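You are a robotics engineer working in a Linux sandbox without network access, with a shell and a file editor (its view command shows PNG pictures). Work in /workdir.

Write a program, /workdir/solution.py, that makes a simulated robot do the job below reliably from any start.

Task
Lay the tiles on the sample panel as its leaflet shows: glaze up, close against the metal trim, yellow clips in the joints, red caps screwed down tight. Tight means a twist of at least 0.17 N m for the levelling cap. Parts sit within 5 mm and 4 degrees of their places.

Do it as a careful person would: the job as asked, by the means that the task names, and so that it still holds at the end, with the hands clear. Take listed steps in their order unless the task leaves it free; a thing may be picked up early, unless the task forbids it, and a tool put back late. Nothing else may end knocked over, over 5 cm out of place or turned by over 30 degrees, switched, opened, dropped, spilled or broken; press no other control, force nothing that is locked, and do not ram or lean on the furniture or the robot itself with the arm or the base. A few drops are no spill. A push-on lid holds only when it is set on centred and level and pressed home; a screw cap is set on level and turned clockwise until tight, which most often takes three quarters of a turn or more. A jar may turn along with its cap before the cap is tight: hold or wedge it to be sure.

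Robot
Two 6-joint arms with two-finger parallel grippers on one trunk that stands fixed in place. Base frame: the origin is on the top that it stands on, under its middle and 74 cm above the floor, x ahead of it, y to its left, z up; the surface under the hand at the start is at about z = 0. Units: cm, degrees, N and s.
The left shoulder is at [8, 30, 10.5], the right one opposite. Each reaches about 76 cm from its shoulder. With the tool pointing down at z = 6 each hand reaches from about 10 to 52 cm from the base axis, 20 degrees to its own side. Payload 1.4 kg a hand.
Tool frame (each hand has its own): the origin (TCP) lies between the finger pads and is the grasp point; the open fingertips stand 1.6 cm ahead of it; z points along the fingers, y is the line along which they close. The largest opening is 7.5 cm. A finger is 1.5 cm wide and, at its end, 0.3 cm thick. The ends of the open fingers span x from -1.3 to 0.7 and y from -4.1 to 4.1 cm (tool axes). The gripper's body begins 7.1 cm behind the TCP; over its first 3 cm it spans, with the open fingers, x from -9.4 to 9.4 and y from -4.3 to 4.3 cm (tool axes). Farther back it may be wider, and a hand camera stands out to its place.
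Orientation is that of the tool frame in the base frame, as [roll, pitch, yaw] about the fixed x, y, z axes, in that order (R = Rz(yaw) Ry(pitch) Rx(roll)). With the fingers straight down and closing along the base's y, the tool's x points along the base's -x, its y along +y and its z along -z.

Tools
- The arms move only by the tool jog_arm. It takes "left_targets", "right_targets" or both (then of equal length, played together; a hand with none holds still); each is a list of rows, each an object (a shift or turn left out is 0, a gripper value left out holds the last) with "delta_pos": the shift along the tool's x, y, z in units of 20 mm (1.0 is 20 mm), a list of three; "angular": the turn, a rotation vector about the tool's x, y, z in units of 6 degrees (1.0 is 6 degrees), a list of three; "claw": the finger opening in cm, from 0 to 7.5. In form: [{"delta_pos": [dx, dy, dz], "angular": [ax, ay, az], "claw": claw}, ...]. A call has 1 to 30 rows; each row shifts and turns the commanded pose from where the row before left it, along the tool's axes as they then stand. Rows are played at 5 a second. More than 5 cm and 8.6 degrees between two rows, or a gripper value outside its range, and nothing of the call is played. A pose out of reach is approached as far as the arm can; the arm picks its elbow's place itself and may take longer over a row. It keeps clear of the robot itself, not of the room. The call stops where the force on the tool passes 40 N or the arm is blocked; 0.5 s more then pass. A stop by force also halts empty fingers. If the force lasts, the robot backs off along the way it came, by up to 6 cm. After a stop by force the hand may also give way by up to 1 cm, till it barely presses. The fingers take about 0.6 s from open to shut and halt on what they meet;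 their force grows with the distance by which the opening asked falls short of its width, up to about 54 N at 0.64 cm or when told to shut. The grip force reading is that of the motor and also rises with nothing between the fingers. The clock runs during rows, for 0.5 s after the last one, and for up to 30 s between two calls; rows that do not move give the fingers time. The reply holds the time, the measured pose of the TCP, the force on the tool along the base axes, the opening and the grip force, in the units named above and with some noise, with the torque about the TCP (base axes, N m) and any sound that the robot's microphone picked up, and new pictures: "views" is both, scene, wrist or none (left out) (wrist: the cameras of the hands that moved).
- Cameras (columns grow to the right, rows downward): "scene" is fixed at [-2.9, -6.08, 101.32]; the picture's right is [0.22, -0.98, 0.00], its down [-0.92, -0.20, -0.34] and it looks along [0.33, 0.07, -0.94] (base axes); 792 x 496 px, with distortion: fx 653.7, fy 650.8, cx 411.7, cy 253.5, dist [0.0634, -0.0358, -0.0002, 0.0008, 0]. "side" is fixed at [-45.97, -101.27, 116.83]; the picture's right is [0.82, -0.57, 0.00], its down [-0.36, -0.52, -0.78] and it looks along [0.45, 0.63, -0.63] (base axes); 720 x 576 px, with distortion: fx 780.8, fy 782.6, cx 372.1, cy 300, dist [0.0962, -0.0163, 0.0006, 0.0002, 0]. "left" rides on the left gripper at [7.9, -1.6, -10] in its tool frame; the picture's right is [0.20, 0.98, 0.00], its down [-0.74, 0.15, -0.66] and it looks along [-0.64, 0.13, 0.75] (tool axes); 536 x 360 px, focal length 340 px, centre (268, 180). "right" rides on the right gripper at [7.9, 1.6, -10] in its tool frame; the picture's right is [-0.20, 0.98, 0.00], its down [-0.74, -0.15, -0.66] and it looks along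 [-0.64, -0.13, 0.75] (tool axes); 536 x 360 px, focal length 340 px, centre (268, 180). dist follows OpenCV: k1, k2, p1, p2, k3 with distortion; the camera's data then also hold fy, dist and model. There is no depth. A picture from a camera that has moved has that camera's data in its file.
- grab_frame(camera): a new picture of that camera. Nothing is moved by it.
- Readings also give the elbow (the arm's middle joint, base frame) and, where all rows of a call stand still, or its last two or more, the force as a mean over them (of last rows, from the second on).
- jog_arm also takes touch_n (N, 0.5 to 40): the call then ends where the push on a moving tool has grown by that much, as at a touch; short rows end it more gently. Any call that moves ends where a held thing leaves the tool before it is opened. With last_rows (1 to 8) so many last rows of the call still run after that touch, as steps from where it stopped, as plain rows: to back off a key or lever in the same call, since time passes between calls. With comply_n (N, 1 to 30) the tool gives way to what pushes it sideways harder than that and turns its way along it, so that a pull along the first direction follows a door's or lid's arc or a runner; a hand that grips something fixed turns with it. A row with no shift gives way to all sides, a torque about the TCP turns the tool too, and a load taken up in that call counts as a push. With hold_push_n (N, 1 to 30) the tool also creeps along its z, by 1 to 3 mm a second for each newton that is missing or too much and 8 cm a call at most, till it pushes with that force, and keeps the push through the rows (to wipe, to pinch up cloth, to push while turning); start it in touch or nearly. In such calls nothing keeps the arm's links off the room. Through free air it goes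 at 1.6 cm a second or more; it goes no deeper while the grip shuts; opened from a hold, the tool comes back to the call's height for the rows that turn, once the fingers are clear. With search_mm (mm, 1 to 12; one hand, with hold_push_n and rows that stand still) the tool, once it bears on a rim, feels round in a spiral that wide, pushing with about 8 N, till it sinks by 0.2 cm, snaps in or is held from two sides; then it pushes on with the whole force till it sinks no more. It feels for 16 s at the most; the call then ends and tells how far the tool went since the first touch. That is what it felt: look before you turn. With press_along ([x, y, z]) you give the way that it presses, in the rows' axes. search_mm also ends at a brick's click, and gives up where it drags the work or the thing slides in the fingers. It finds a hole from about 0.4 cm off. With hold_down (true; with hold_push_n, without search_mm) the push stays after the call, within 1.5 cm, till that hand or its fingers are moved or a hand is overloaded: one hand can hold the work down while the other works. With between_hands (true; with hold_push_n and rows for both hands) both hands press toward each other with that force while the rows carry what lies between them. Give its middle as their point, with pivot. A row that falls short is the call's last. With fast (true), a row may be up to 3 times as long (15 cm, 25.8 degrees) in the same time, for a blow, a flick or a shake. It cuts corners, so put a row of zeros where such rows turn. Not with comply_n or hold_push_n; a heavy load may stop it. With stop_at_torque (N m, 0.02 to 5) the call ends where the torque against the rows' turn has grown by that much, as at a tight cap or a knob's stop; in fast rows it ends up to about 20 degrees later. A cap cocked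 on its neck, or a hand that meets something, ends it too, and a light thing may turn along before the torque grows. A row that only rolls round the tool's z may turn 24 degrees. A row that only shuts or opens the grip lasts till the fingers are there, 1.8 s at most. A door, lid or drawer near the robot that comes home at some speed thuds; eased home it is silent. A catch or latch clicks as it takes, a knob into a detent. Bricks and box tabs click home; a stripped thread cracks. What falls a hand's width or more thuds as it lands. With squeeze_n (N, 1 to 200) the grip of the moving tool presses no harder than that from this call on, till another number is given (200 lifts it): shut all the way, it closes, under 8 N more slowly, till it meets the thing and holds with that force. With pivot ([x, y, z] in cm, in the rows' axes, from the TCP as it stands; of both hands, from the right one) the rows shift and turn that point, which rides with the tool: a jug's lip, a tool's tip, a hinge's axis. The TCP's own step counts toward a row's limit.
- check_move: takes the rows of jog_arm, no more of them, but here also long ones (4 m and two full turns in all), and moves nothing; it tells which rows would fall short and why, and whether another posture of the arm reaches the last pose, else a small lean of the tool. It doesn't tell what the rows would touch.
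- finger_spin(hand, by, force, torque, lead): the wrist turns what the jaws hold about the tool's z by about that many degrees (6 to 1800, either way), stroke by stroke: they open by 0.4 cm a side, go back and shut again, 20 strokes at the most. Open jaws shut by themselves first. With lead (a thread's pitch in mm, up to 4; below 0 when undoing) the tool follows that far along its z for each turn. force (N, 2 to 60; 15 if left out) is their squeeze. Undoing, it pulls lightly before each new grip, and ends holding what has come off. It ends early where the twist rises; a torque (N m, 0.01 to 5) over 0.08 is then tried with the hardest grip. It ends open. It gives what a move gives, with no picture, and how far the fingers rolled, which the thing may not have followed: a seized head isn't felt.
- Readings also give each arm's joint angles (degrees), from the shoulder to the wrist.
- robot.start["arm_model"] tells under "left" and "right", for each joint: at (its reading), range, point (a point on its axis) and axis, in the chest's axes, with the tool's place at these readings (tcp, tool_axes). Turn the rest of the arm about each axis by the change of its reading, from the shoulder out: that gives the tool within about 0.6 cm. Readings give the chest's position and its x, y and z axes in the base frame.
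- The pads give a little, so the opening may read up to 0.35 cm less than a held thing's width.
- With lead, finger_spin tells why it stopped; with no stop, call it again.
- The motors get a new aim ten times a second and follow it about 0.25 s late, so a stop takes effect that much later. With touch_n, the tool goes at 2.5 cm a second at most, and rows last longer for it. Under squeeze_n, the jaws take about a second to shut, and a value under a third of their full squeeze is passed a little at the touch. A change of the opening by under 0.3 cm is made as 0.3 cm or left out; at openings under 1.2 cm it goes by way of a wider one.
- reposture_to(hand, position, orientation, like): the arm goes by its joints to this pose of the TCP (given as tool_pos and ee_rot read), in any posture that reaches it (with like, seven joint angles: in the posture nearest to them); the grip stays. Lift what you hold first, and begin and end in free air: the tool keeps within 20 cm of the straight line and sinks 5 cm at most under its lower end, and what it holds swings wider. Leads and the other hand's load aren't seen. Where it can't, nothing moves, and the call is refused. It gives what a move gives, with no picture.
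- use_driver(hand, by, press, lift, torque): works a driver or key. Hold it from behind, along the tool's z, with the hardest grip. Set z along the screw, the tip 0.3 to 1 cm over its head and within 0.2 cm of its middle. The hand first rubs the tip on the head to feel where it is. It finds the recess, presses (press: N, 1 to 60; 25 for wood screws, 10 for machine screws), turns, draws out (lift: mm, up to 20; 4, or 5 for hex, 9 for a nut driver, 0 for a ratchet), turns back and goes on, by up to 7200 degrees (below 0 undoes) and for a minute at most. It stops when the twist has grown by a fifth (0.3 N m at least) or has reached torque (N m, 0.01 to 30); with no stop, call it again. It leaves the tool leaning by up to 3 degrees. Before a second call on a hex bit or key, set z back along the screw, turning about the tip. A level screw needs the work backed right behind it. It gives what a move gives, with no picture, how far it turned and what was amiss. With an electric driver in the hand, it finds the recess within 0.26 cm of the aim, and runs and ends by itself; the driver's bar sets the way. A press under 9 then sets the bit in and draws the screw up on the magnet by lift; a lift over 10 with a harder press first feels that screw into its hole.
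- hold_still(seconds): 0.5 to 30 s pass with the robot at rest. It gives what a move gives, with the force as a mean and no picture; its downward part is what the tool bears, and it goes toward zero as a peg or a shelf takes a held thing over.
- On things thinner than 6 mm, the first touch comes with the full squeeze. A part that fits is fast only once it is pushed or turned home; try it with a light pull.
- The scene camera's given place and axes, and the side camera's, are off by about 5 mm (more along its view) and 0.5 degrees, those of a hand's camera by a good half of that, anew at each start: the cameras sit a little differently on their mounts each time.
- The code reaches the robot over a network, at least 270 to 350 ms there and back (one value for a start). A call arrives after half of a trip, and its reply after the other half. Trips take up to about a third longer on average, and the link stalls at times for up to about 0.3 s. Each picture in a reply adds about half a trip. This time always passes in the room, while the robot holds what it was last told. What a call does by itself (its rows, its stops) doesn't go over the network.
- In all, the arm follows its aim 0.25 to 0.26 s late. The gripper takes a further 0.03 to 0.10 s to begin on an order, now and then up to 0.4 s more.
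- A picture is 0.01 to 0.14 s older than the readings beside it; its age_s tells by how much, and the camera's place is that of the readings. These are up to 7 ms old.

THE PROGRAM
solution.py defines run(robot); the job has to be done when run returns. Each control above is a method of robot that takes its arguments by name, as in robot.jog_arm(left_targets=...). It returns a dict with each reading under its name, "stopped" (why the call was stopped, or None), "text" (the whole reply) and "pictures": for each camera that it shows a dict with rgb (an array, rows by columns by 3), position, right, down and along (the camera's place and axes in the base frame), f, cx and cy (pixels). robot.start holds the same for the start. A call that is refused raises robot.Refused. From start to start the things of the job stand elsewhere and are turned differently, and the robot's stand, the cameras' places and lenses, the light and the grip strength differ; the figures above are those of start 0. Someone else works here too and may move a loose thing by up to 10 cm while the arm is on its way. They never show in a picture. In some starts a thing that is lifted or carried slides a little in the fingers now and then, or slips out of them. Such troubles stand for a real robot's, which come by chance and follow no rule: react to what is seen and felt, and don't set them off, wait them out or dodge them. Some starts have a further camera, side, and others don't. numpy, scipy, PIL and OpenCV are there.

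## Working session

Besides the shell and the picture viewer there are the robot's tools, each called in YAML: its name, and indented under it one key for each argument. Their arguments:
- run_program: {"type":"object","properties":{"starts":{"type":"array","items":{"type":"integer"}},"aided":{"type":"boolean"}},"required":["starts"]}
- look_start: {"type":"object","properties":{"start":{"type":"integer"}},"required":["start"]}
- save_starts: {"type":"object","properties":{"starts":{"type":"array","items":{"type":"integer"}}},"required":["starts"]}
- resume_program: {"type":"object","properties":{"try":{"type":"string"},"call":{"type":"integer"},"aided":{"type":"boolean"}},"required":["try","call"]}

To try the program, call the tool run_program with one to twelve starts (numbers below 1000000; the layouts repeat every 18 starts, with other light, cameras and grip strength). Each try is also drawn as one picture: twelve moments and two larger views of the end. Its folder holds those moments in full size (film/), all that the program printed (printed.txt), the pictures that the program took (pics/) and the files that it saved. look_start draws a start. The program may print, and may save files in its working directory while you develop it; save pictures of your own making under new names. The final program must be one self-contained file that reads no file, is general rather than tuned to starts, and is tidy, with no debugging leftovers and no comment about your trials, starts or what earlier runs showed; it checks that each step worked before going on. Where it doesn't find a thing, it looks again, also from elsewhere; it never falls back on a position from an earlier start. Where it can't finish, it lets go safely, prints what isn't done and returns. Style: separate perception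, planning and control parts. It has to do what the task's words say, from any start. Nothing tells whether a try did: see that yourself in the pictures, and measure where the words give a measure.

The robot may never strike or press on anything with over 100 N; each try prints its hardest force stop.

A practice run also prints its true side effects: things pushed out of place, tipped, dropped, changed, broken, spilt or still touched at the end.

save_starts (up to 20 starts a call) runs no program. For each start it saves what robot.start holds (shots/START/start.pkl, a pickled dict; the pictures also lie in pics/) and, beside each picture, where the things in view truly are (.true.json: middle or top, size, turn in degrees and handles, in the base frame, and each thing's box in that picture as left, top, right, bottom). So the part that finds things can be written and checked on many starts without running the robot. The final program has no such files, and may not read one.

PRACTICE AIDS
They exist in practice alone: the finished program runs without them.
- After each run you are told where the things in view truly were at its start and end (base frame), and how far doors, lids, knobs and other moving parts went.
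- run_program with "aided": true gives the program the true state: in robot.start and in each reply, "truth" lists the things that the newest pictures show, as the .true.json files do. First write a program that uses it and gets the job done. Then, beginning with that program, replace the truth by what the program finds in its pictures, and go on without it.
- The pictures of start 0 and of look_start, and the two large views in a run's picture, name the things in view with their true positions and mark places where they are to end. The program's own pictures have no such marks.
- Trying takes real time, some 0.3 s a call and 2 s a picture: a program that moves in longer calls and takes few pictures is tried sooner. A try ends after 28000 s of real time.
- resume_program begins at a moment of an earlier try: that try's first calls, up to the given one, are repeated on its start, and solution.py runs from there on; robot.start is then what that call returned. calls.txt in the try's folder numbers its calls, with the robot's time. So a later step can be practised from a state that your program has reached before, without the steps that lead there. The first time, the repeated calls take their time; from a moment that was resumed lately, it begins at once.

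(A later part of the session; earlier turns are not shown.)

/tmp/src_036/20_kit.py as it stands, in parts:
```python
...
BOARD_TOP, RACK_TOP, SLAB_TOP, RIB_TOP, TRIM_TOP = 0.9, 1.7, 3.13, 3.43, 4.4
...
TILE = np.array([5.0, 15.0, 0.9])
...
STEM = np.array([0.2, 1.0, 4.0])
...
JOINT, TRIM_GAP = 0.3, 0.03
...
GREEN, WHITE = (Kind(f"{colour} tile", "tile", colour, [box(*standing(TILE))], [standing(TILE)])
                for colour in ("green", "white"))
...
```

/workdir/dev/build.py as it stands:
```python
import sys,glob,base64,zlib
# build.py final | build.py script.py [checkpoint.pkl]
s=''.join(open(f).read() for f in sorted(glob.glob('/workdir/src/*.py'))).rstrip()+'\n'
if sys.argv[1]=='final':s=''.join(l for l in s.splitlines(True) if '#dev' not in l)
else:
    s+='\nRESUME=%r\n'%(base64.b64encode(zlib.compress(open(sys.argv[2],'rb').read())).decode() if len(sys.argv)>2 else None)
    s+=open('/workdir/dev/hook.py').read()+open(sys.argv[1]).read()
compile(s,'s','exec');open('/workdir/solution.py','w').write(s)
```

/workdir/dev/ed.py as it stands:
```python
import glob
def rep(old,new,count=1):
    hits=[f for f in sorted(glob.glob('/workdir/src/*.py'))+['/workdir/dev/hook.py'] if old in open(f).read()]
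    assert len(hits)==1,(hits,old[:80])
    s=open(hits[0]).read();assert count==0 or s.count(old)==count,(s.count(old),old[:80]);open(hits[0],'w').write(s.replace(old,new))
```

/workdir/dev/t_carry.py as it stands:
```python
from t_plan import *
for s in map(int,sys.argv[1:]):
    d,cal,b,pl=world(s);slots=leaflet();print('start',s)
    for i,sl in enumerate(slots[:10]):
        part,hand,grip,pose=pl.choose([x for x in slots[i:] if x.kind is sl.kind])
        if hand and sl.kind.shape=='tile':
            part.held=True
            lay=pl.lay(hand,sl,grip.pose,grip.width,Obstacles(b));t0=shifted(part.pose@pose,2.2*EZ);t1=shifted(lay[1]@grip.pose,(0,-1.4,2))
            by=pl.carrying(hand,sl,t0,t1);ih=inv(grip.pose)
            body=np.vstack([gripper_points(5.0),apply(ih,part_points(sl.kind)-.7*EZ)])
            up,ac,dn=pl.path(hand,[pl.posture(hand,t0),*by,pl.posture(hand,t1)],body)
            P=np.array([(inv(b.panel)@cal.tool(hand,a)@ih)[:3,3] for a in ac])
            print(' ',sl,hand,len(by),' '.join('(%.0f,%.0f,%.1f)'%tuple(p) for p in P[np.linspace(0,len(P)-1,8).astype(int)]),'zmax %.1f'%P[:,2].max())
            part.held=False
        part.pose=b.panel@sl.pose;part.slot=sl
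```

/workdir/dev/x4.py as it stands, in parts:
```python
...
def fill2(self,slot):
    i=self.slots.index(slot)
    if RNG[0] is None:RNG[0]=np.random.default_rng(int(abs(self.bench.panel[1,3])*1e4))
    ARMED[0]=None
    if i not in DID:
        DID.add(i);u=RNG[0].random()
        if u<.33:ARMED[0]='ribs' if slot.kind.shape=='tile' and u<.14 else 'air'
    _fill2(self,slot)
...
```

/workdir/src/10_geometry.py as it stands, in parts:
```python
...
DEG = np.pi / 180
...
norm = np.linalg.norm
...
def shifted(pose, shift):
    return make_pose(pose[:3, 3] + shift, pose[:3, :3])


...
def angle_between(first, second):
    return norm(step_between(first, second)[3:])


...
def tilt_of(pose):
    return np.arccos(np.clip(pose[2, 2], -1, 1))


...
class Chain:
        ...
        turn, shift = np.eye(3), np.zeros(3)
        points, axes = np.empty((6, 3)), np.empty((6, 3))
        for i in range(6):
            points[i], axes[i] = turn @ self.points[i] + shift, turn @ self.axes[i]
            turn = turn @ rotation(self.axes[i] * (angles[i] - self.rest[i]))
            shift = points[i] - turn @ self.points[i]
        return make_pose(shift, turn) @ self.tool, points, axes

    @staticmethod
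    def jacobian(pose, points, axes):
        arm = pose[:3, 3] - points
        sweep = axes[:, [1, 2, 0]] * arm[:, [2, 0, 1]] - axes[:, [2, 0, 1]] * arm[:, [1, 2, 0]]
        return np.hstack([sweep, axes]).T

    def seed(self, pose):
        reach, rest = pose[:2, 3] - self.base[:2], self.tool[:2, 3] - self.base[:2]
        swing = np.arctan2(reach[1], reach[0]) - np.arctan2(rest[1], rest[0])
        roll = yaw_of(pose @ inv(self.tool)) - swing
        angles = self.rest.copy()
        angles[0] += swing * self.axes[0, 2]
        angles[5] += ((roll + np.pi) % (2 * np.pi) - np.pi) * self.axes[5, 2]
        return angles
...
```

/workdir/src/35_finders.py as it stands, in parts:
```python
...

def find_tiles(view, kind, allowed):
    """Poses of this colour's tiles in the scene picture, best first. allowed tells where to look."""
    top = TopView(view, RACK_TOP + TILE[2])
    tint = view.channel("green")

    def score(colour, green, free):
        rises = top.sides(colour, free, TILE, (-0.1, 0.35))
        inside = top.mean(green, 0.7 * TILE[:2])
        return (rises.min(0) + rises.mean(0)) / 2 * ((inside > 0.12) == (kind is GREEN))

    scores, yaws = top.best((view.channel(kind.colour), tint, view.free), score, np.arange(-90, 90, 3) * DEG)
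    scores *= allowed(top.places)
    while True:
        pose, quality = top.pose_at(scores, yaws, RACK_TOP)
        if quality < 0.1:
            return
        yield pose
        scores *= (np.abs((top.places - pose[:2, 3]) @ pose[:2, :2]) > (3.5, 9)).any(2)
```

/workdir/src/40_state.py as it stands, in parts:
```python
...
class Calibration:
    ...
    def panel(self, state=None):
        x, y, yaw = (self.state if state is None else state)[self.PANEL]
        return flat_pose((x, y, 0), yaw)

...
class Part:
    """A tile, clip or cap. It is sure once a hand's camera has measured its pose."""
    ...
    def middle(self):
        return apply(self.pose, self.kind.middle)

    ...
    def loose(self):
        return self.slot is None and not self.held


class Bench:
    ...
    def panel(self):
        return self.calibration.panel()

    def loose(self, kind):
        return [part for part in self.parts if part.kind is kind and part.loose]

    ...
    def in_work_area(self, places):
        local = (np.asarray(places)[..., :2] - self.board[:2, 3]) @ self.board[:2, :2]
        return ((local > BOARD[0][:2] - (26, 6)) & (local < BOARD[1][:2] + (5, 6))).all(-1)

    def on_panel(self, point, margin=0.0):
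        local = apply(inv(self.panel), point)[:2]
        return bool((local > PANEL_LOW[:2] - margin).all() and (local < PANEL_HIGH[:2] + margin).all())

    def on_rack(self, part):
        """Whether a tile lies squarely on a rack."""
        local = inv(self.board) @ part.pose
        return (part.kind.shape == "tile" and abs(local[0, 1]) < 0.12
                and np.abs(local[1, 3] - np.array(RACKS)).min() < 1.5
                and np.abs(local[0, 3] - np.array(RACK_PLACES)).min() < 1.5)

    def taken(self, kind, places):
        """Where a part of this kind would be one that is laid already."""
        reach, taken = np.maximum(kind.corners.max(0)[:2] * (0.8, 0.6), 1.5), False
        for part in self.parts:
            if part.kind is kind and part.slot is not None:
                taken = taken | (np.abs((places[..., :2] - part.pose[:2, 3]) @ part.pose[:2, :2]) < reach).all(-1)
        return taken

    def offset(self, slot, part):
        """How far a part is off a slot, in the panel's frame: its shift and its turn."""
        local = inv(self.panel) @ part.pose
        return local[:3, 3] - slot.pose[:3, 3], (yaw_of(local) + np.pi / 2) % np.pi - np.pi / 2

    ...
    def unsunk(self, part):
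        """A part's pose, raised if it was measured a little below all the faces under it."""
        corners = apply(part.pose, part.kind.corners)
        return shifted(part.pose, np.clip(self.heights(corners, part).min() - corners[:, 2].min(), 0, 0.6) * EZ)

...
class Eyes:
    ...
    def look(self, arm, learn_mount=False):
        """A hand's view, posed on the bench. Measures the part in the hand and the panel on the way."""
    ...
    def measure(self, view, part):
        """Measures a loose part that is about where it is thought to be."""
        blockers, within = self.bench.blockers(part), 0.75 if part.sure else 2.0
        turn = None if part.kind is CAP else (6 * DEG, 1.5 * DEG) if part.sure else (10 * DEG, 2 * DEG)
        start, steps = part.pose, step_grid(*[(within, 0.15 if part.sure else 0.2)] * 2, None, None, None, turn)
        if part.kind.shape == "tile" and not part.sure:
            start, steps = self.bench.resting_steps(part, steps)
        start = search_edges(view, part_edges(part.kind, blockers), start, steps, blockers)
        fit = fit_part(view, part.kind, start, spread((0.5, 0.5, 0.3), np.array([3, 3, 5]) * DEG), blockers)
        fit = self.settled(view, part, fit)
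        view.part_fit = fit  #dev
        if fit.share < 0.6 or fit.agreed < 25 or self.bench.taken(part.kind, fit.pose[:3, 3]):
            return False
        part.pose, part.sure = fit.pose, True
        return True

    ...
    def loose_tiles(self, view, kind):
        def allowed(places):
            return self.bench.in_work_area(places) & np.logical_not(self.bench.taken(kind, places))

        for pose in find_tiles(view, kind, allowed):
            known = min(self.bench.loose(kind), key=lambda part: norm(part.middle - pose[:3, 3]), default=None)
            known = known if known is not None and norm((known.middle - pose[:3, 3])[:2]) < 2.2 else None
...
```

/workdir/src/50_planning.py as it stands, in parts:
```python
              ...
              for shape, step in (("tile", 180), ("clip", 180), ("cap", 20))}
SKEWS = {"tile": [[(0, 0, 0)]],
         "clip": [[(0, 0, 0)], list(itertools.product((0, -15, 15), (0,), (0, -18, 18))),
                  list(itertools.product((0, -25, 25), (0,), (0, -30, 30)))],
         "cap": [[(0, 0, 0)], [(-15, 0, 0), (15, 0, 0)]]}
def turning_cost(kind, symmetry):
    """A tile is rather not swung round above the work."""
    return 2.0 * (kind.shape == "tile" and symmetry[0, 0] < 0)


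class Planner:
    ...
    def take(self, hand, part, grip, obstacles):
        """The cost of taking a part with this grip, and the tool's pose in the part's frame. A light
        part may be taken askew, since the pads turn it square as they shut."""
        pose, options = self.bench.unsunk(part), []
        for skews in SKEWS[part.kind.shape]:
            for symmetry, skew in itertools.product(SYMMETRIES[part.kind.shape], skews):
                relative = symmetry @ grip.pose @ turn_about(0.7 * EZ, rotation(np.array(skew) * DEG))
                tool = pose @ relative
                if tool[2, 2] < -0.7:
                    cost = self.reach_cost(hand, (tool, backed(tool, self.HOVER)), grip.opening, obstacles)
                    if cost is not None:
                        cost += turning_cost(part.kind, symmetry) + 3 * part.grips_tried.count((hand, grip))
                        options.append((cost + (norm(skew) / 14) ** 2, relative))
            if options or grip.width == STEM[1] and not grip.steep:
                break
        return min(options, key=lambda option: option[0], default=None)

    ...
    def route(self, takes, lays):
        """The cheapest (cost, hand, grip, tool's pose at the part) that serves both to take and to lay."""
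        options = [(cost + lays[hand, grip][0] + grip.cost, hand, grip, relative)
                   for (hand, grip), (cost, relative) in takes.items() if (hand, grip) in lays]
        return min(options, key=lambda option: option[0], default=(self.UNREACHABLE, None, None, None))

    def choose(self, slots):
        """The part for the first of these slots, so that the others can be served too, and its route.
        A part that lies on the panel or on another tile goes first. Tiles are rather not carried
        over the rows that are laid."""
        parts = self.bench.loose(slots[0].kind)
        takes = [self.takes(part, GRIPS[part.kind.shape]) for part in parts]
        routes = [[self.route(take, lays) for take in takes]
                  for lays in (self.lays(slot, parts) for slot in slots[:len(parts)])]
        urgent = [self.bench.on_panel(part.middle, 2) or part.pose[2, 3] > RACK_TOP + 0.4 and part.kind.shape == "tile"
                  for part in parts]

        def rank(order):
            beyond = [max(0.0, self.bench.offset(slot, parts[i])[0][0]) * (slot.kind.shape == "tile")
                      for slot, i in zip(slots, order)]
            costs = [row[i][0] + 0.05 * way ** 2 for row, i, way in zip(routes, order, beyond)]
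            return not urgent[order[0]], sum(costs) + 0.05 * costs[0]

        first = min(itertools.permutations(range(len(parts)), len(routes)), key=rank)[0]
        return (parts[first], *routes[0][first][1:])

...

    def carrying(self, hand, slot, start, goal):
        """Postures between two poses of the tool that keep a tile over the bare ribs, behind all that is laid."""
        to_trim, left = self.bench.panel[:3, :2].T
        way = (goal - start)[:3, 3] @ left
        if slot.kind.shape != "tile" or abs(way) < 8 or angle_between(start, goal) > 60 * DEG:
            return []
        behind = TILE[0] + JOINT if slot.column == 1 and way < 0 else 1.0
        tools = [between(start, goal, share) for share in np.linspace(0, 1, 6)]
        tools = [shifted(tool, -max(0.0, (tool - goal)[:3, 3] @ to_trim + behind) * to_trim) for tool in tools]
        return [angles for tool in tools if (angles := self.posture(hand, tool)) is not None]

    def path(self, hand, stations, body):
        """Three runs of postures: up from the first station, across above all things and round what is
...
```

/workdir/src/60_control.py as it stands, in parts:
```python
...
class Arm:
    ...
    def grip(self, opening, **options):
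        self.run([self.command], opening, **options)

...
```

```bash
cd /workdir; cat > /tmp/e2.py <<'EOF'
import sys
sys.path.insert(0,'/workdir/dev')
from ed import rep
rep('''def find_tiles(view, kind, allowed):
    """Poses of this colour's tiles in the scene picture, best first. allowed tells where to look."""''','''def find_tiles(view, kind, likelihood):
    """Poses of this colour's tiles in the scene picture, best first. likelihood weighs the places."""''')
rep("scores *= allowed(top.places)","scores *= likelihood(top.places)")
rep("if quality < 0.1:\n            return\n        yield pose","if quality < (0.1 if kind is GREEN else 0.18):\n            return\n        yield pose")
rep('''        def allowed(places):
            return self.bench.in_work_area(places) & np.logical_not(self.bench.taken(kind, places))

        for pose in find_tiles(view, kind, allowed):
''','''        def likelihood(places):
            expected = np.any([norm(places - part.middle[:2], axis=-1) < 10 for part in self.bench.loose(kind)], 0)
            return (1 + 0.6 * expected) * self.bench.in_work_area(places) * (1 - self.bench.taken(kind, places))

        for pose in find_tiles(view, kind, likelihood):
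            if self.bench.on_rack(Part(kind, pose)):
                yield pose
                continue
''')
rep('''        if fit.share < 0.6 or fit.agreed < 25 or self.bench.taken(part.kind, fit.pose[:3, 3]):
            return False''','''        least = 0.72 if part.kind.shape == "tile" else 0.6
        if fit.share < least or fit.agreed < 25 or self.bench.taken(part.kind, fit.pose[:3, 3]):
            return False''')
rep('''SKEWS = {"tile": [[(0, 0, 0)]],''','''SKEWS = {"tile": [[(0, 0, 0)], [(-5, 0, 0), (5, 0, 0)], [(-9, 0, 0), (9, 0, 0)]],''')
rep('''        """The cost of taking a part with this grip, and the tool's pose in the part's frame. A light
        part may be taken askew, since the pads turn it square as they shut."""
        pose, options = self.bench.unsunk(part), []
        for skews in SKEWS[part.kind.shape]:''','''        """The cost of taking a part with this grip, and the tool's pose in the part's frame. A light
        or tilted part may be taken askew, since the pads turn it square as they shut."""
        pose, options = self.bench.unsunk(part), []
        square = tilt_of(pose) < 4 * DEG if part.kind.shape == "tile" else grip.width == STEM[1] and not grip.steep
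        for skews in SKEWS[part.kind.shape]:''')
rep('''            if options or grip.width == STEM[1] and not grip.steep:''','''            if options or square:''')
rep('''        """The part for the first of these slots, so that the others can be served too, and its route.
        A part that lies on the panel or on another tile goes first. Tiles are rather not carried
        over the rows that are laid."""''','''        """The part for the first of these slots, so that the others can be served too, and its route.
        A part that lies on the panel or on another tile goes first. Tiles are rather not carried
        back over the others on their rack."""''')
rep('''        urgent = [self.bench.on_panel(part.middle, 2) or part.pose[2, 3] > RACK_TOP + 0.4 and part.kind.shape == "tile"
                  for part in parts]

        def rank(order):
            beyond = [max(0.0, self.bench.offset(slot, parts[i])[0][0]) * (slot.kind.shape == "tile")
                      for slot, i in zip(slots, order)]
            costs = [row[i][0] + 0.05 * way ** 2 for row, i, way in zip(routes, order, beyond)]
            return not urgent[order[0]], sum(costs) + 0.05 * costs[0]
''','''        tiles = slots[0].kind.shape == "tile"
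        urgent = [self.bench.on_panel(part.middle, 2) or tiles and part.pose[2, 3] > RACK_TOP + 0.25 for part in parts]

        def way_back(slot, part):
            shift = self.bench.offset(slot, part)[0]
            return max(0.0, shift[0] + 1.2 + self.behind(slot, shift[1]))

        def rank(order):
            costs = [row[i][0] + tiles * (0.06 if slot.row < 2 else 0.02) * way_back(slot, parts[i]) ** 2
                     for row, slot, i in zip(routes, slots, order)]
            return not urgent[order[0]], sum(costs) + 0.05 * costs[0]
''')
rep('''    def carrying(self, hand, slot, start, goal):''','''    @staticmethod
    def behind(slot, from_left):
        """How far behind the place where it is set down a tile has to pass the stems and its neighbour."""
        return TILE[0] + JOINT if slot.column == 1 and from_left > 8 else 0.5 * slot.row

    def carrying(self, hand, slot, start, goal):''')
rep('''        way = (goal - start)[:3, 3] @ left
        if slot.kind.shape != "tile" or abs(way) < 8 or angle_between(start, goal) > 60 * DEG:
            return []
        behind = TILE[0] + JOINT if slot.column == 1 and way < 0 else 1.0
''','''        from_left = (start - goal)[:3, 3] @ left
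        if slot.kind.shape != "tile" or abs(from_left) < 8 or angle_between(start, goal) > 60 * DEG:
            return []
        behind = self.behind(slot, from_left)
''')
EOF
python /tmp/e2.py; cd dev; python t_carry.py 0 8 13 10 14| cut -c1-150; cat t_drop.py
```

```text
start 0
  green tile of row 1, left left 6 (-1,12,6.6) (-4,12,6.6) (-4,9,6.7) (-4,5,6.7) (-4,2,6.7) (-4,-3,6.7) (-4,-6,6.7) (-4,-9,6.6) zmax 6.7
  white tile of row 1, right right 6 (-1,-43,6.6) (-4,-43,6.6) (-4,-40,6.7) (-4,-36,6.7) (-4,-34,6.7) (-4,-30,6.7) (-4,-27,6.7) (-4,-24,6.6) zmax 6.7
  white tile of row 2, left left 6 (-18,-43,6.6) (-17,-40,6.7) (-16,-35,6.7) (-14,-29,6.6) (-13,-25,6.7) (-12,-19,6.7) (-11,-13,6.7) (-10,-9,6.6) zmax
  green tile of row 2, right left 6 (-18,12,6.6) (-16,8,6.6) (-15,2,6.7) (-14,-4,6.7) (-14,-11,6.7) (-14,-17,6.6) (-14,-23,6.6) (-9,-24,6.6) zmax 6.7
  green tile of row 3, left left 6 (-9,12,6.6) (-13,12,6.6) (-16,11,6.7) (-16,7,6.7) (-16,3,6.7) (-16,-2,6.7) (-16,-6,6.7) (-15,-9,6.6) zmax 6.7
  white tile of row 3, right right 6 (-9,-43,6.6) (-13,-43,6.6) (-15,-41,6.7) (-15,-37,6.7) (-15,-34,6.7) (-15,-31,6.7) (-15,-27,6.7) (-14,-24,8.4) zm
start 8
  green tile of row 1, left left 6 (-1,12,6.6) (-4,12,6.6) (-4,9,6.7) (-4,5,6.7) (-4,2,6.7) (-4,-3,6.7) (-4,-6,6.7) (-4,-9,6.6) zmax 6.7
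  white tile of row 1, right right 6 (-1,-43,6.6) (-4,-43,6.6) (-4,-40,6.7) (-4,-36,6.7) (-4,-34,6.7) (-4,-30,6.7) (-4,-27,6.7) (-4,-24,6.6) zmax 6.7
  white tile of row 2, left right 6 (-9,-43,6.6) (-9,-39,6.7) (-9,-34,6.7) (-10,-29,6.6) (-9,-24,6.6) (-9,-19,8.1) (-9,-13,6.7) (-9,-9,6.6) zmax 8.1
  green tile of row 2, right left 6 (-18,12,6.6) (-16,7,6.7) (-15,1,6.6) (-15,-5,6.7) (-15,-12,6.7) (-15,-18,6.7) (-15,-24,6.6) (-9,-24,6.6) zmax 6.7
  green tile of row 3, left left 6 (-9,12,6.6) (-13,12,6.6) (-16,11,6.7) (-16,7,6.7) (-16,3,6.7) (-16,-2,6.7) (-16,-6,6.7) (-15,-9,6.6) zmax 6.7
  white tile of row 3, right right 6 (-18,-43,6.6) (-17,-41,6.7) (-17,-38,6.7) (-16,-35,6.7) (-16,-33,6.7) (-15,-30,6.7) (-15,-27,6.7) (-14,-24,8.4) z
start 13
  green tile of row 1, left left 6 (-1,12,6.6) (-4,12,6.6) (-4,9,6.7) (-4,5,6.7) (-4,2,6.7) (-4,-3,6.7) (-4,-6,6.7) (-4,-9,6.6) zmax 6.7
  white tile of row 1, right left 6 (-18,-43,6.6) (-16,-41,6.7) (-14,-38,6.7) (-12,-35,6.7) (-10,-33,6.7) (-8,-30,6.7) (-6,-27,6.7) (-4,-24,6.6) zmax 
  white tile of row 2, left left 6 (-9,-43,6.6) (-9,-40,6.7) (-9,-35,6.7) (-10,-29,6.6) (-9,-25,6.6) (-9,-19,7.6) (-9,-13,6.7) (-9,-9,6.6) zmax 7.6
  green tile of row 2, right left 0 (-18,12,6.6) (-15,9,6.7) (-12,4,6.7) (-11,0,8.7) (-9,-5,9.3) (-8,-10,8.9) (-8,-17,9.3) (-9,-24,9.3) zmax 9.4
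  green tile of row 3, left left 6 (-9,12,6.6) (-13,12,6.6) (-15,10,6.7) (-15,6,6.7) (-15,3,6.7) (-15,-2,6.7) (-15,-6,6.7) (-14,-9,8.4) zmax 8.4
  white tile of row 3, right right 6 (-1,-43,6.6) (-6,-42,6.7) (-11,-42,6.7) (-16,-42,6.7) (-16,-37,6.7) (-16,-33,6.7) (-16,-28,6.6) (-15,-24,6.6) zma
start 10
  green tile of row 1, left left 6 (-1,12,6.6) (-4,12,6.6) (-4,9,6.7) (-4,5,6.7) (-4,2,6.7) (-4,-3,6.7) (-4,-6,6.7) (-4,-9,6.6) zmax 6.7
  white tile of row 1, right right 6 (-1,-43,6.6) (-4,-43,6.6) (-4,-40,6.7) (-4,-36,6.7) (-4,-34,6.7) (-4,-30,6.7) (-4,-27,6.7) (-4,-24,6.6) zmax 6.7
  white tile of row 2, left right 6 (-9,-43,6.6) (-9,-39,6.7) (-9,-34,6.7) (-9,-28,6.7) (-9,-24,6.6) (-9,-18,8.1) (-9,-13,6.7) (-9,-9,6.6) zmax 8.1
  green tile of row 2, right left 6 (-18,12,6.6) (-16,7,6.6) (-15,1,6.6) (-14,-5,6.7) (-14,-12,6.7) (-14,-18,6.7) (-14,-24,6.6) (-9,-24,6.6) zmax 6.7
  green tile of row 3, left left 6 (-9,12,6.6) (-13,12,6.6) (-16,11,6.7) (-16,7,6.7) (-16,3,6.7) (-16,-2,6.7) (-16,-6,6.7) (-15,-9,6.6) zmax 6.7
  white tile of row 3, right right 6 (-18,-43,6.6) (-17,-41,6.7) (-17,-38,6.7) (-16,-35,6.6) (-16,-33,6.7) (-15,-30,6.7) (-15,-27,6.7) (-14,-24,8.4) z
start 14
  green tile of row 1, left left 6 (-1,12,6.6) (-4,12,6.6) (-4,9,6.7) (-4,5,6.7) (-4,2,6.7) (-4,-3,6.7) (-4,-6,6.7) (-4,-9,6.6) zmax 6.7
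  white tile of row 1, right right 6 (-1,-43,6.6) (-4,-43,6.6) (-4,-40,6.7) (-4,-36,6.7) (-4,-34,6.7) (-4,-30,6.7) (-4,-27,6.7) (-4,-24,6.6) zmax 6.7
  white tile of row 2, left left 6 (-18,-43,6.6) (-17,-41,6.7) (-16,-36,6.6) (-14,-30,6.6) (-13,-25,6.6) (-11,-19,6.7) (-10,-13,6.7) (-9,-9,6.6) zmax 
  green tile of row 2, right left 6 (-18,12,6.6) (-16,8,6.6) (-15,2,6.6) (-14,-4,6.7) (-14,-11,6.7) (-14,-17,6.6) (-14,-23,6.6) (-9,-24,6.6) zmax 6.7
  green tile of row 3, left left 6 (-9,12,6.6) (-13,12,6.6) (-15,10,6.7) (-15,6,6.7) (-15,3,6.7) (-15,-2,6.7) (-15,-6,6.7) (-14,-9,8.4) zmax 8.4
  white tile of row 3, right right 6 (-9,-43,6.6) (-13,-43,6.6) (-16,-42,6.7) (-16,-38,6.7) (-16,-34,6.7) (-16,-31,6.7) (-16,-27,6.7) (-15,-24,6.6) zm
# t_drop.py tag kinds n : random drops; can the planner get the part back?
from t_plan import *
import multiprocessing as mp,collections
def make(seed,shape):
    rng=np.random.default_rng(seed);s=int(rng.integers(18))
    d,cal,b,pl=world(s);slots=leaflet()
    k=int(rng.choice([i for i,x in enumerate(slots) if x.kind.shape==shape]))
    for sl in slots[:k]:
        p=rng.choice(b.loose(sl.kind));p.pose=b.panel@sl.pose;sl.take_in(p);sl.done=True
    slot=slots[k];part=rng.choice(b.loose(slot.kind));kind=part.kind
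    src=part.middle.copy();dst=(b.panel@slot.pose)[:3,3]-np.array({'tile':(1.2,1.4,0),'clip':(2.6,0,0),'cap':(0,0,0)}[shape])
    for _ in range(300):
        u=rng.choice([0,1,rng.random(),rng.random()]);at=src+u*(dst-src)+np.r_[rng.normal(0,.7 if shape=='tile' else 2.0,2),0]
        if shape=='tile':
            part.pose=flat_pose((*at[:2],0),(rng.uniform(0,np.pi) if 0<u<1 and rng.random()<.6 else rng.normal(0,3*DEG)))
            p0,st=b.resting_steps(part,np.zeros((1,6)));pose=nudged(p0,st[0]);how='flat' if tilt_of(pose)<2*DEG else 'tilted'
        else:
            how=rng.choice(['up','lying','lying']);R=rotation(rng.uniform(0,2*np.pi)*EZ)
            if how=='lying':R=R@rotation((102*EX if kind is CAP else (100*EX,113*EY)[rng.random()<.25])*DEG)
            pose=resting_pose(kind,R,at,0);pts=apply(pose,part_points(kind));h=b.heights(pts,part);low=pts[:,2]<0.12
            if np.ptp(h[low])>.05:continue
            pose=shifted(pose,h[low][0]*EZ)
            if (h>pts[:,2]+h[low][0]+.05).any():continue
        pts=apply(pose,np.vstack([part_points(kind),footprint(kind)]));hit=False
        for o in b.parts:
            if o is not part and o.kind.shape!='tile':
                q=apply(inv(o.pose),pts)
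                for lo,hi in o.kind.boxes:hit|=((q[:,:2]>lo[:2]-.4)&(q[:,:2]<hi[:2]+.4)).all(1).any() and not(o.kind is CLIP and hi[2]<1 and o.slot)
        if not hit and norm(at[:2])>8:break
    else:return None
    part.pose=shifted(pose,rng.normal(0,(.1,.1,.12 if how not in('up','flat') else .02)))
    return s,k,how,b,pl,slots,slot,part
def case(args):
    seed,shape=args;m=make(seed,shape)
    if m is None:return None
    s,k,how,b,pl,slots,slot,part=m;kind=part.kind
    waiting=[x for x in slots[k:] if x.kind is slot.kind];res=outcome(b,pl,slot,part,waiting)
    L=inv(b.panel)@part.pose
    return dict(seed=seed,s=s,k=k,how=how,res=res,at=apply(L,kind.middle),yaw=yaw_of(L)/DEG,tilt=tilt_of(L)/DEG,axis=L[:3,2],off=b.offset(slot,part))
def outcome(b,pl,slot,part,waiting):
    if pl.nearly_laid(slot,part):return 'laid'
    if pl.route(pl.takes(part,GRIPS[part.kind.shape]),pl.lays(slot,b.loose(slot.kind)))[1]:return 'direct'
    try:helper=pl.helper(slot)
    except Setback:return 'NOHELP'
    if pl.detour(part,helper):return 'detour'
    t=pl.takes(part,GRIPS[part.kind.shape]+SPARE_GRIPS[part.kind.shape])
    return 'NOSPOT' if t else 'NOGRIP'
if __name__=='__main__':
    for shape in sys.argv[2].split(','):
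        t0=time.time()
        with mp.Pool(os.cpu_count()) as P:R=[r for r in P.map(case,[(i,shape) for i in range(int(sys.argv[3]))],2) if r]
        print(shape,sorted(collections.Counter((str(r['how']),r['res']) for r in R).items()),'%.0fs'%(time.time()-t0))
        for r in R:
            if r['res'].isupper():print('  ',r['seed'],'L',r['s'],'slot',r['k'],r['how'],r['res'],np.round(r['at'],1),'yaw %.0f tilt %.0f'%(r['yaw'],r['tilt']),np.round(r['off'][0][:2],1) if shape=='tile' else np.round(r['axis'],1))
        pickle.dump(R,open('drop_%s_%s.pkl'%(sys.argv[1],shape),'wb'))
```

```bash
cd /workdir; cat > /tmp/e3.py <<'EOF'
import sys
sys.path.insert(0,'/workdir/dev')
from ed import rep
rep('''        from_left = (start - goal)[:3, 3] @ left
''','''        ahead, from_left = (start - goal)[:3, 3] @ self.bench.panel[:3, :2]
''')
rep('''        to_trim, left = self.bench.panel[:3, :2].T
''','')
rep('''        behind = self.behind(slot, from_left)
''','''        lane, to_trim = min(-self.behind(slot, from_left), ahead + 1.5), self.bench.panel[:3, 0]
''')
rep('''        tools = [shifted(tool, -max(0.0, (tool - goal)[:3, 3] @ to_trim + behind) * to_trim) for tool in tools]
''','''        tools = [shifted(tool, (lane - (tool - goal)[:3, 3] @ to_trim) * to_trim) for tool in tools]
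''')
rep('return 2.0 * (kind.shape == "tile" and symmetry[0, 0] < 0)','return 4.0 * (kind.shape == "tile" and symmetry[0, 0] < 0)')
EOF
python /tmp/e3.py; cd dev; sed -i "s/print(' ',sl,hand,len(by),/print(' ',sl.row,sl.column,hand[0],round(np.arcsin(-grip.pose[2,0])\/DEG),len(by),/; s/np.linspace(0,len(P)-1,8)/np.linspace(0,len(P)-1,5)/; s/'(%.0f,%.0f,%.1f)'%tuple(p)/'(%.0f,%.0f)'%tuple(p[:2])/" t_carry.py; (python t_carry.py 0 1 2 3 4 5 6 7 8 > /tmp/a.txt & python t_carry.py 9 10 11 12 13 14 15 16 17 > /tmp/b.txt; wait); cat /tmp/a.txt /tmp/b.txt | awk '/start/{printf "\n%s: ",$2;next}{printf "%s%s %s n%s %s z%s | ",$3,$4,"",$5,$6,$NF}'; echo; grep -A6 "start 13" /tmp/b.txt
```

```text
0: l0  n6 (-1,12) z6.7 | r16  n6 (-1,-43) z6.7 | l24  n6 (-18,-43) z6.8 | l8  n6 (-18,12) z6.7 | l8  n6 (-9,12) z6.7 | r0  n6 (-9,-43) z8.4 | 
1: l0  n6 (-1,12) z6.7 | r16  n6 (-1,-43) z6.7 | l24  n6 (-18,-43) z6.8 | l8  n6 (-18,12) z6.7 | l8  n6 (-9,12) z6.7 | r0  n6 (-9,-43) z8.4 | 
2: l0  n6 (-1,12) z6.7 | r16  n6 (-1,-43) z6.7 | l24  n6 (-18,-43) z6.7 | l8  n6 (-18,12) z6.7 | l8  n6 (-9,12) z6.7 | r0  n6 (-9,-43) z8.4 | 
3: l0  n6 (-1,12) z6.7 | r16  n6 (-1,-43) z6.7 | l24  n6 (-18,-43) z6.8 | l8  n6 (-18,12) z6.7 | l8  n6 (-9,12) z6.7 | r0  n6 (-9,-43) z8.4 | 
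4: l0  n6 (-1,12) z6.7 | r16  n6 (-1,-43) z6.7 | l24  n6 (-18,-43) z6.7 | l8  n6 (-18,12) z6.7 | l8  n6 (-9,12) z6.7 | r0  n6 (-9,-43) z8.4 | 
5: l0  n6 (-1,12) z6.7 | r16  n6 (-1,-43) z6.7 | l24  n6 (-18,-43) z6.7 | l8  n6 (-18,12) z6.7 | l8  n6 (-9,12) z6.7 | r0  n6 (-9,-43) z8.4 | 
6: l0  n6 (-1,12) z6.7 | r8  n6 (-1,-43) z6.7 | r24  n6 (-9,-43) z8.1 | l8  n6 (-18,12) z6.7 | l0  n6 (-9,12) z6.7 | r0  n6 (-18,-43) z8.4 | 
7: l0  n6 (-1,12) z6.7 | r16  n6 (-1,-43) z6.7 | l24  n6 (-18,-43) z6.8 | l8  n6 (-18,12) z6.7 | l8  n6 (-9,12) z6.7 | r0  n6 (-9,-43) z8.4 | 
8: l8  n6 (-1,12) z6.7 | r8  n6 (-1,-43) z6.7 | r16  n6 (-9,-43) z8.1 | l16  n6 (-18,12) z6.7 | l0  n6 (-9,12) z6.7 | r0  n6 (-18,-43) z8.4 | 
9: l0  n6 (-1,12) z6.7 | r16  n6 (-1,-43) z6.7 | l24  n6 (-18,-43) z6.8 | l8  n6 (-18,12) z6.7 | l8  n6 (-9,12) z6.7 | r0  n6 (-9,-43) z8.4 | 
10: l0  n6 (-1,12) z6.7 | r8  n6 (-1,-43) z6.7 | r24  n6 (-9,-43) z8.1 | l8  n6 (-18,12) z6.7 | l0  n6 (-9,12) z6.7 | r0  n6 (-18,-43) z8.4 | 
11: l0  n6 (-1,12) z6.7 | r16  n6 (-1,-43) z6.7 | l24  n6 (-18,-43) z6.7 | l8  n6 (-18,12) z6.7 | l8  n6 (-9,12) z6.7 | r0  n6 (-9,-43) z8.4 | 
12: l0  n6 (-1,12) z6.7 | r16  n6 (-1,-43) z6.7 | l24  n6 (-18,-43) z6.8 | l8  n6 (-18,12) z6.7 | l8  n6 (-9,12) z6.7 | r0  n6 (-9,-43) z8.4 | 
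13: l8  n6 (-1,12) z6.7 | l8  n6 (-18,-43) z6.8 | l16  n6 (-9,-43) z7.6 | l0  n5 (-9,12) z6.7 | l0  n6 (-18,12) z8.4 | r16  n6 (-1,-43) z6.8 | 
14: l0  n6 (-1,12) z6.7 | r24  n6 (-1,-43) z6.7 | l16  n5 (-18,-43) z6.7 | l0  n6 (-18,12) z6.7 | l0  n6 (-9,12) z8.4 | r8  n6 (-9,-43) z6.7 | 
15: l0  n6 (-1,12) z6.7 | r16  n6 (-1,-43) z6.7 | l24  n6 (-18,-43) z6.7 | l8  n6 (-18,12) z6.7 | l8  n6 (-9,12) z6.7 | r0  n6 (-9,-43) z8.4 | 
16: l0  n6 (-1,12) z6.7 | r16  n6 (-1,-43) z6.7 | l24  n6 (-18,-43) z6.8 | l8  n6 (-18,12) z6.7 | l8  n6 (-9,12) z6.7 | r0  n6 (-9,-43) z8.4 | 
17: l0  n6 (-1,12) z6.7 | r16  n6 (-1,-43) z6.7 | l24  n6 (-18,-43) z6.7 | l8  n6 (-18,12) z6.7 | l8  n6 (-9,12) z6.7 | r0  n6 (-9,-43) z8.4 | 
start 13
  0 0 l 8 6 (-1,12) (-4,9) (-4,3) (-4,-4) (-4,-9) zmax 6.7
  0 1 l 8 6 (-18,-43) (-16,-37) (-16,-30) (-14,-25) (-4,-24) zmax 6.8
  1 0 l 16 6 (-9,-43) (-10,-36) (-9,-27) (-9,-18) (-9,-9) zmax 7.6
  1 1 l 0 5 (-9,12) (-14,3) (-14,-8) (-14,-18) (-9,-24) zmax 6.7
  2 0 l 0 6 (-18,12) (-16,8) (-16,2) (-16,-5) (-14,-9) zmax 8.4
  2 1 r 16 6 (-1,-43) (-10,-42) (-16,-39) (-16,-32) (-15,-24) zmax 6.8
```

```bash
cd /workdir; python - <<'EOF'
s=open('/workdir/dev/x4.py').read()
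s=s.replace("if u<.33:ARMED[0]='ribs' if slot.kind.shape=='tile' and u<.14 else 'air'","if u<(.55 if slot.kind.shape=='tile' else .2):ARMED[0]='air'")
s=s.replace("*1e4))","*1e4)+0*7)")
open('/workdir/dev/x7.py','w').write(s)
EOF
python dev/build.py dev/x7.py; awk 'length>120' src/*.py; rm -rf /tmp/src_039; cp -r src /tmp/src_039
```

```text
(no output)
```

run_program:
  starts: [10,13,11,12,15,16]
  aided: true

```text
start 10: the program ran to its end; ended at 1483 s after 689 calls; force stops 0; side effects: none; picture: runs/039_start10/film.png
truly, at the start (base frame, cm): tile sample panel middle [38.5, 4.5, 2.7], turned -90.0 degrees; green brick tile middle [46.0, 32.0, 2.2], turned -90.0 degrees; white brick tile middle [46.0, -23.0, 2.2], turned -90.0 degrees; white brick tile middle [37.8, -23.0, 2.2], turned -90.0 degrees; green brick tile middle [37.8, 32.0, 2.2], turned -90.0 degrees; green brick tile middle [29.6, 32.0, 2.2], turned -90.0 degrees; white brick tile middle [29.6, -23.0, 2.2], turned -90.0 degrees; levelling clip middle [22.4, 32.9, 2.9], turned 25.0 degrees; levelling clip middle [23.0, 22.5, 2.9], turned -90.0 degrees; levelling clip middle [24.6, 12.2, 2.9], turned 4.0 degrees; levelling clip middle [18.0, 8.4, 2.5], turned 103.0 degrees; levelling cap middle [24.7, 2.8, 2.4], turned -137.0 degrees; levelling cap middle [10.8, 2.0, 1.5], turned 105.0 degrees; levelling cap middle [23.9, -9.9, 2.4], turned -153.0 degrees; levelling cap middle [13.5, -9.5, 1.5], turned -127.0 degrees; tile sample kit board middle [34.5, 4.5, 0.9], turned -90.0 degrees
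truly, at the end (base frame, cm): tile sample panel middle [38.6, 4.5, 2.7], turned -90.0 degrees; green brick tile middle [44.7, 12.2, 3.9], turned -90.0 degrees; white brick tile middle [44.5, -3.0, 3.9], turned -89.0 degrees; white brick tile middle [39.5, 12.1, 3.9], turned -88.0 degrees; green brick tile middle [34.0, 12.2, 3.9], turned -90.0 degrees; green brick tile middle [39.3, -3.0, 3.9], turned -88.0 degrees; white brick tile middle [34.0, -3.1, 3.9], turned -90.0 degrees; levelling clip middle [42.0, 15.2, 5.1], turned -92.0 degrees; levelling clip middle [36.9, 9.2, 5.1], turned -93.0 degrees; levelling clip middle [41.8, -0.1, 5.1], turned -91.0 degrees; levelling clip middle [36.7, -6.2, 5.1], turned 88.0 degrees; levelling cap middle [36.9, 9.2, 5.8], turned 159.0 degrees; levelling cap middle [42.0, 15.2, 5.8], turned 34.0 degrees; levelling cap middle [36.7, -6.2, 5.8], turned 169.0 degrees; levelling cap middle [41.8, -0.1, 5.8], turned -107.0 degrees; wax tin middle [23.0, 68.5, 1.0], turned -90.0 degrees
[689 1483] PRINT done 14

start 13: the program ran to its end; ended at 197 s after 80 calls; force stops 0; side effects: none; picture: runs/039_start13/film.png
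truly, at the start (base frame, cm): tile sample panel middle [38.5, 19.5, 2.7], turned -90.0 degrees; green brick tile middle [46.0, 47.0, 2.2], turned -90.0 degrees; white brick tile middle [46.0, -8.0, 2.2], turned -90.0 degrees; white brick tile middle [37.8, -8.0, 2.2], turned -90.0 degrees; green brick tile middle [37.8, 47.0, 2.2], turned -90.0 degrees; green brick tile middle [29.6, 47.0, 2.2], turned -90.0 degrees; white brick tile middle [29.6, -8.0, 2.2], turned -90.0 degrees; levelling clip middle [21.7, 47.8, 2.9], turned 6.0 degrees; levelling clip middle [23.0, 42.1, 2.9], turned 43.0 degrees; levelling clip middle [23.0, 36.0, 2.9], turned 176.0 degrees; levelling clip middle [25.3, 25.8, 2.9], turned -18.0 degrees; levelling cap middle [23.0, 17.6, 2.4], turned 151.0 degrees; levelling cap middle [20.0, 9.0, 2.4], turned 171.0 degrees; levelling cap middle [13.9, 4.9, 1.5], turned 118.0 degrees; levelling cap middle [8.0, -6.6, 1.5], turned 152.0 degrees; wax tin middle [23.0, 83.5, 1.0], turned -90.0 degrees
truly, at the end (base frame, cm): tile sample panel middle [38.5, 19.5, 2.7], turned -90.0 degrees; green brick tile middle [43.2, 45.2, 2.2], turned -90.0 degrees; white brick tile middle [46.0, -8.0, 2.2], turned -90.0 degrees; white brick tile middle [37.8, -8.0, 2.2], turned -90.0 degrees; green brick tile middle [37.8, 47.0, 2.2], turned -90.0 degrees; green brick tile middle [29.6, 47.0, 2.2], turned -90.0 degrees; white brick tile middle [29.6, -8.0, 2.2], turned -90.0 degrees; levelling clip middle [21.7, 47.8, 2.9], turned 6.0 degrees; levelling clip middle [23.0, 42.1, 2.9], turned 43.0 degrees; levelling clip middle [23.0, 36.0, 2.9], turned 176.0 degrees; levelling clip middle [25.3, 25.8, 2.9], turned -18.0 degrees; levelling cap middle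 [23.0, 17.6, 2.4], turned 151.0 degrees; levelling cap middle [20.0, 9.0, 2.4], turned 171.0 degrees; levelling cap middle [13.9, 4.9, 1.5], turned 118.0 degrees; levelling cap middle [8.0, -6.6, 1.5], turned 152.0 degrees; wax tin middle [23.0, 83.5, 1.0], turned -90.0 degrees
[80 197] PRINT done 0

start 11: the program ran to its end; ended at 1602 s after 734 calls; force stops 0; side effects: none; picture: runs/039_start11/film.png
truly, at the start (base frame, cm): tile sample panel middle [38.5, 9.5, 2.7], turned -90.0 degrees; green brick tile middle [46.0, 37.0, 2.2], turned -90.0 degrees; white brick tile middle [46.0, -18.0, 2.2], turned -90.0 degrees; white brick tile middle [37.8, -18.0, 2.2], turned -90.0 degrees; green brick tile middle [37.8, 37.0, 2.2], turned -90.0 degrees; green brick tile middle [29.6, 37.0, 2.2], turned -90.0 degrees; white brick tile middle [29.6, -18.0, 2.2], turned -90.0 degrees; levelling clip middle [23.2, 27.9, 2.9], turned -4.0 degrees; levelling clip middle [9.3, 13.7, 2.0], turned 147.0 degrees; levelling clip middle [23.0, 21.5, 2.9], turned -90.0 degrees; levelling clip middle [15.8, 14.3, 2.0], turned -57.0 degrees; levelling cap middle [11.8, 4.3, 1.5], turned -145.0 degrees; levelling cap middle [25.1, -2.3, 2.4], turned -177.0 degrees; levelling cap middle [9.8, -3.0, 1.5], turned -18.0 degrees; levelling cap middle [18.2, -19.4, 2.0], turned -93.0 degrees; tile sample kit board middle [34.5, 9.5, 0.9], turned -90.0 degrees
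truly, at the end (base frame, cm): tile sample panel middle [38.7, 9.5, 2.7], turned -90.0 degrees; green brick tile middle [44.7, 17.2, 3.9], turned -90.0 degrees; white brick tile middle [44.6, 2.1, 3.9], turned -90.0 degrees; white brick tile middle [34.1, 2.1, 3.9], turned -89.0 degrees; green brick tile middle [34.0, 17.2, 3.9], turned -90.0 degrees; green brick tile middle [39.4, 2.1, 3.9], turned -88.0 degrees; white brick tile middle [39.5, 17.2, 3.9], turned -89.0 degrees; levelling clip middle [42.1, 20.2, 5.1], turned -92.0 degrees; levelling clip middle [42.0, 4.9, 5.1], turned 88.0 degrees; levelling clip middle [36.9, 14.2, 5.1], turned -93.0 degrees; levelling clip middle [36.8, -1.1, 5.1], turned -93.0 degrees; levelling cap middle [42.0, 4.9, 5.8], turned -127.0 degrees; levelling cap middle [42.1, 20.2, 5.8], turned -165.0 degrees; levelling cap middle [36.8, -1.1, 5.8], turned -122.0 degrees; levelling cap middle [36.9, 14.2, 5.8], turned -58.0 degrees; wax tin middle [23.0, 73.5, 1.0], turned -90.0 degrees
[734 1602] PRINT done 14

start 12: the program ran to its end; ended at 1771 s after 771 calls; force stops 0; side effects: none; picture: runs/039_start12/film.png
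truly, at the start (base frame, cm): tile sample panel middle [38.5, 9.5, 2.7], turned -90.0 degrees; green brick tile middle [46.0, 37.0, 2.2], turned -90.0 degrees; white brick tile middle [46.0, -18.0, 2.2], turned -90.0 degrees; white brick tile middle [37.8, -18.0, 2.2], turned -90.0 degrees; green brick tile middle [37.8, 37.0, 2.2], turned -90.0 degrees; green brick tile middle [29.6, 37.0, 2.2], turned -90.0 degrees; white brick tile middle [29.6, -18.0, 2.2], turned -90.0 degrees; levelling clip middle [18.0, 32.0, 2.5], turned -68.0 degrees; levelling clip middle [18.3, 26.6, 2.6], turned -57.0 degrees; levelling clip middle [25.2, 24.6, 2.9], turned 89.0 degrees; levelling clip middle [24.2, 12.5, 2.9], turned -146.0 degrees; levelling cap middle [14.5, 10.1, 1.5], turned 85.0 degrees; levelling cap middle [23.0, -1.5, 2.4], turned -90.0 degrees; levelling cap middle [13.6, 0.4, 1.5], turned -73.0 degrees; levelling cap middle [19.8, -18.1, 2.4], turned -127.0 degrees; tile sample kit board middle [34.5, 9.5, 0.9], turned -90.0 degrees
truly, at the end (base frame, cm): tile sample panel middle [38.6, 9.5, 2.7], turned -90.0 degrees; green brick tile middle [44.7, 17.2, 3.9], turned -90.0 degrees; white brick tile middle [44.7, 2.0, 3.9], turned -90.0 degrees; white brick tile middle [34.1, 2.1, 3.9], turned -90.0 degrees; green brick tile middle [34.0, 17.2, 3.9], turned -90.0 degrees; green brick tile middle [39.5, 2.1, 3.9], turned -88.0 degrees; white brick tile middle [39.4, 17.2, 3.9], turned -89.0 degrees; levelling clip middle [42.0, 4.9, 5.1], turned 88.0 degrees; levelling clip middle [36.8, 14.2, 5.1], turned -93.0 degrees; levelling clip middle [36.8, -1.1, 5.1], turned 87.0 degrees; levelling clip middle [42.1, 20.2, 5.1], turned 89.0 degrees; levelling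 cap middle [42.1, 20.2, 5.8], turned 86.0 degrees; levelling cap middle [36.8, 14.2, 5.8], turned 33.0 degrees; levelling cap middle [42.0, 4.9, 5.8], turned -60.0 degrees; levelling cap middle [36.8, -1.1, 5.8], turned 95.0 degrees; wax tin middle [23.0, 73.5, 1.0], turned -90.0 degrees
[771 1771] PRINT done 14

start 15: the program ran to its end; ended at 1536 s after 681 calls; force stops 0; side effects: none; picture: runs/039_start15/film.png
truly, at the start (base frame, cm): tile sample panel middle [38.5, 9.5, 2.7], turned -90.0 degrees; green brick tile middle [46.0, 37.0, 2.2], turned -90.0 degrees; white brick tile middle [46.0, -18.0, 2.2], turned -90.0 degrees; white brick tile middle [37.8, -18.0, 2.2], turned -90.0 degrees; green brick tile middle [37.8, 37.0, 2.2], turned -90.0 degrees; green brick tile middle [29.6, 37.0, 2.2], turned -90.0 degrees; white brick tile middle [29.6, -18.0, 2.2], turned -90.0 degrees; levelling clip middle [20.3, 37.6, 2.9], turned 51.0 degrees; levelling clip middle [22.1, 28.9, 2.9], turned 127.0 degrees; levelling clip middle [23.5, 23.3, 2.9], turned 51.0 degrees; levelling clip middle [15.2, 23.3, 2.0], turned 62.0 degrees; levelling cap middle [21.3, 4.5, 2.4], turned -96.0 degrees; levelling cap middle [11.0, 4.3, 1.5], turned -87.0 degrees; levelling cap middle [23.0, -8.5, 2.4], turned -90.0 degrees; levelling cap middle [9.5, -8.3, 1.5], turned -171.0 degrees; tile sample kit board middle [34.5, 9.5, 0.9], turned -90.0 degrees
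truly, at the end (base frame, cm): tile sample panel middle [38.7, 9.5, 2.7], turned -90.0 degrees; green brick tile middle [44.7, 17.2, 3.9], turned -90.0 degrees; white brick tile middle [44.6, 2.2, 3.9], turned -89.0 degrees; white brick tile middle [34.1, 2.1, 3.9], turned -89.0 degrees; green brick tile middle [34.0, 17.2, 3.9], turned -90.0 degrees; green brick tile middle [39.4, 2.1, 3.9], turned -88.0 degrees; white brick tile middle [39.4, 17.2, 3.9], turned -89.0 degrees; levelling clip middle [42.1, 20.2, 5.1], turned -92.0 degrees; levelling clip middle [42.0, 4.9, 5.1], turned 89.0 degrees; levelling clip middle [36.8, 14.2, 5.1], turned -93.0 degrees; levelling clip middle [36.9, -1.1, 5.1], turned 87.0 degrees; levelling cap middle [36.8, 14.2, 5.8], turned -105.0 degrees; levelling cap middle [42.0, 4.9, 5.8], turned -69.0 degrees; levelling cap middle [36.9, -1.1, 5.8], turned -84.0 degrees; levelling cap middle [42.1, 20.2, 5.8], turned 165.0 degrees; wax tin middle [23.0, 73.5, 1.0], turned -90.0 degrees
[681 1536] PRINT done 14

start 16: the program ran to its end; ended at 1453 s after 677 calls; force stops 0; side effects: none; picture: runs/039_start16/film.png
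truly, at the start (base frame, cm): tile sample panel middle [38.5, 9.5, 2.7], turned -90.0 degrees; green brick tile middle [46.0, 37.0, 2.2], turned -90.0 degrees; white brick tile middle [46.0, -18.0, 2.2], turned -90.0 degrees; white brick tile middle [37.8, -18.0, 2.2], turned -90.0 degrees; green brick tile middle [37.8, 37.0, 2.2], turned -90.0 degrees; green brick tile middle [29.6, 37.0, 2.2], turned -90.0 degrees; white brick tile middle [29.6, -18.0, 2.2], turned -90.0 degrees; levelling clip middle [23.0, 33.5, 2.9], turned -90.0 degrees; levelling clip middle [17.7, 27.5, 2.5], turned -47.0 degrees; levelling clip middle [13.0, 15.5, 2.0], turned 174.0 degrees; levelling clip middle [21.0, 12.3, 2.9], turned -127.0 degrees; levelling cap middle [14.9, -0.1, 1.5], turned 176.0 degrees; levelling cap middle [24.4, -0.3, 2.4], turned 8.0 degrees; levelling cap middle [11.5, 5.9, 1.5], turned 0.0 degrees; levelling cap middle [11.7, -6.2, 1.5], turned 111.0 degrees; tile sample kit board middle [34.5, 9.5, 0.9], turned -90.0 degrees
truly, at the end (base frame, cm): tile sample panel middle [38.7, 9.5, 2.7], turned -90.0 degrees; green brick tile middle [44.7, 17.2, 3.9], turned -90.0 degrees; white brick tile middle [44.6, 2.0, 3.9], turned -89.0 degrees; white brick tile middle [34.1, 1.9, 3.9], turned -90.0 degrees; green brick tile middle [34.1, 17.2, 3.9], turned -90.0 degrees; green brick tile middle [39.4, 2.1, 3.9], turned -88.0 degrees; white brick tile middle [39.4, 17.2, 3.9], turned -89.0 degrees; levelling clip middle [41.9, 4.9, 5.1], turned 89.0 degrees; levelling clip middle [36.8, 14.2, 5.1], turned -93.0 degrees; levelling clip middle [42.1, 20.2, 5.1], turned 88.0 degrees; levelling clip middle [36.8, -1.2, 5.1], turned -93.0 degrees; levelling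 cap middle [41.9, 4.9, 5.8], turned -173.0 degrees; levelling cap middle [42.1, 20.2, 5.8], turned 103.0 degrees; levelling cap middle [36.8, 14.2, 5.8], turned -3.0 degrees; levelling cap middle [36.8, -1.2, 5.8], turned 45.0 degrees; wax tin middle [23.0, 73.5, 1.0], turned -90.0 degrees
[677 1452] PRINT done 14
```

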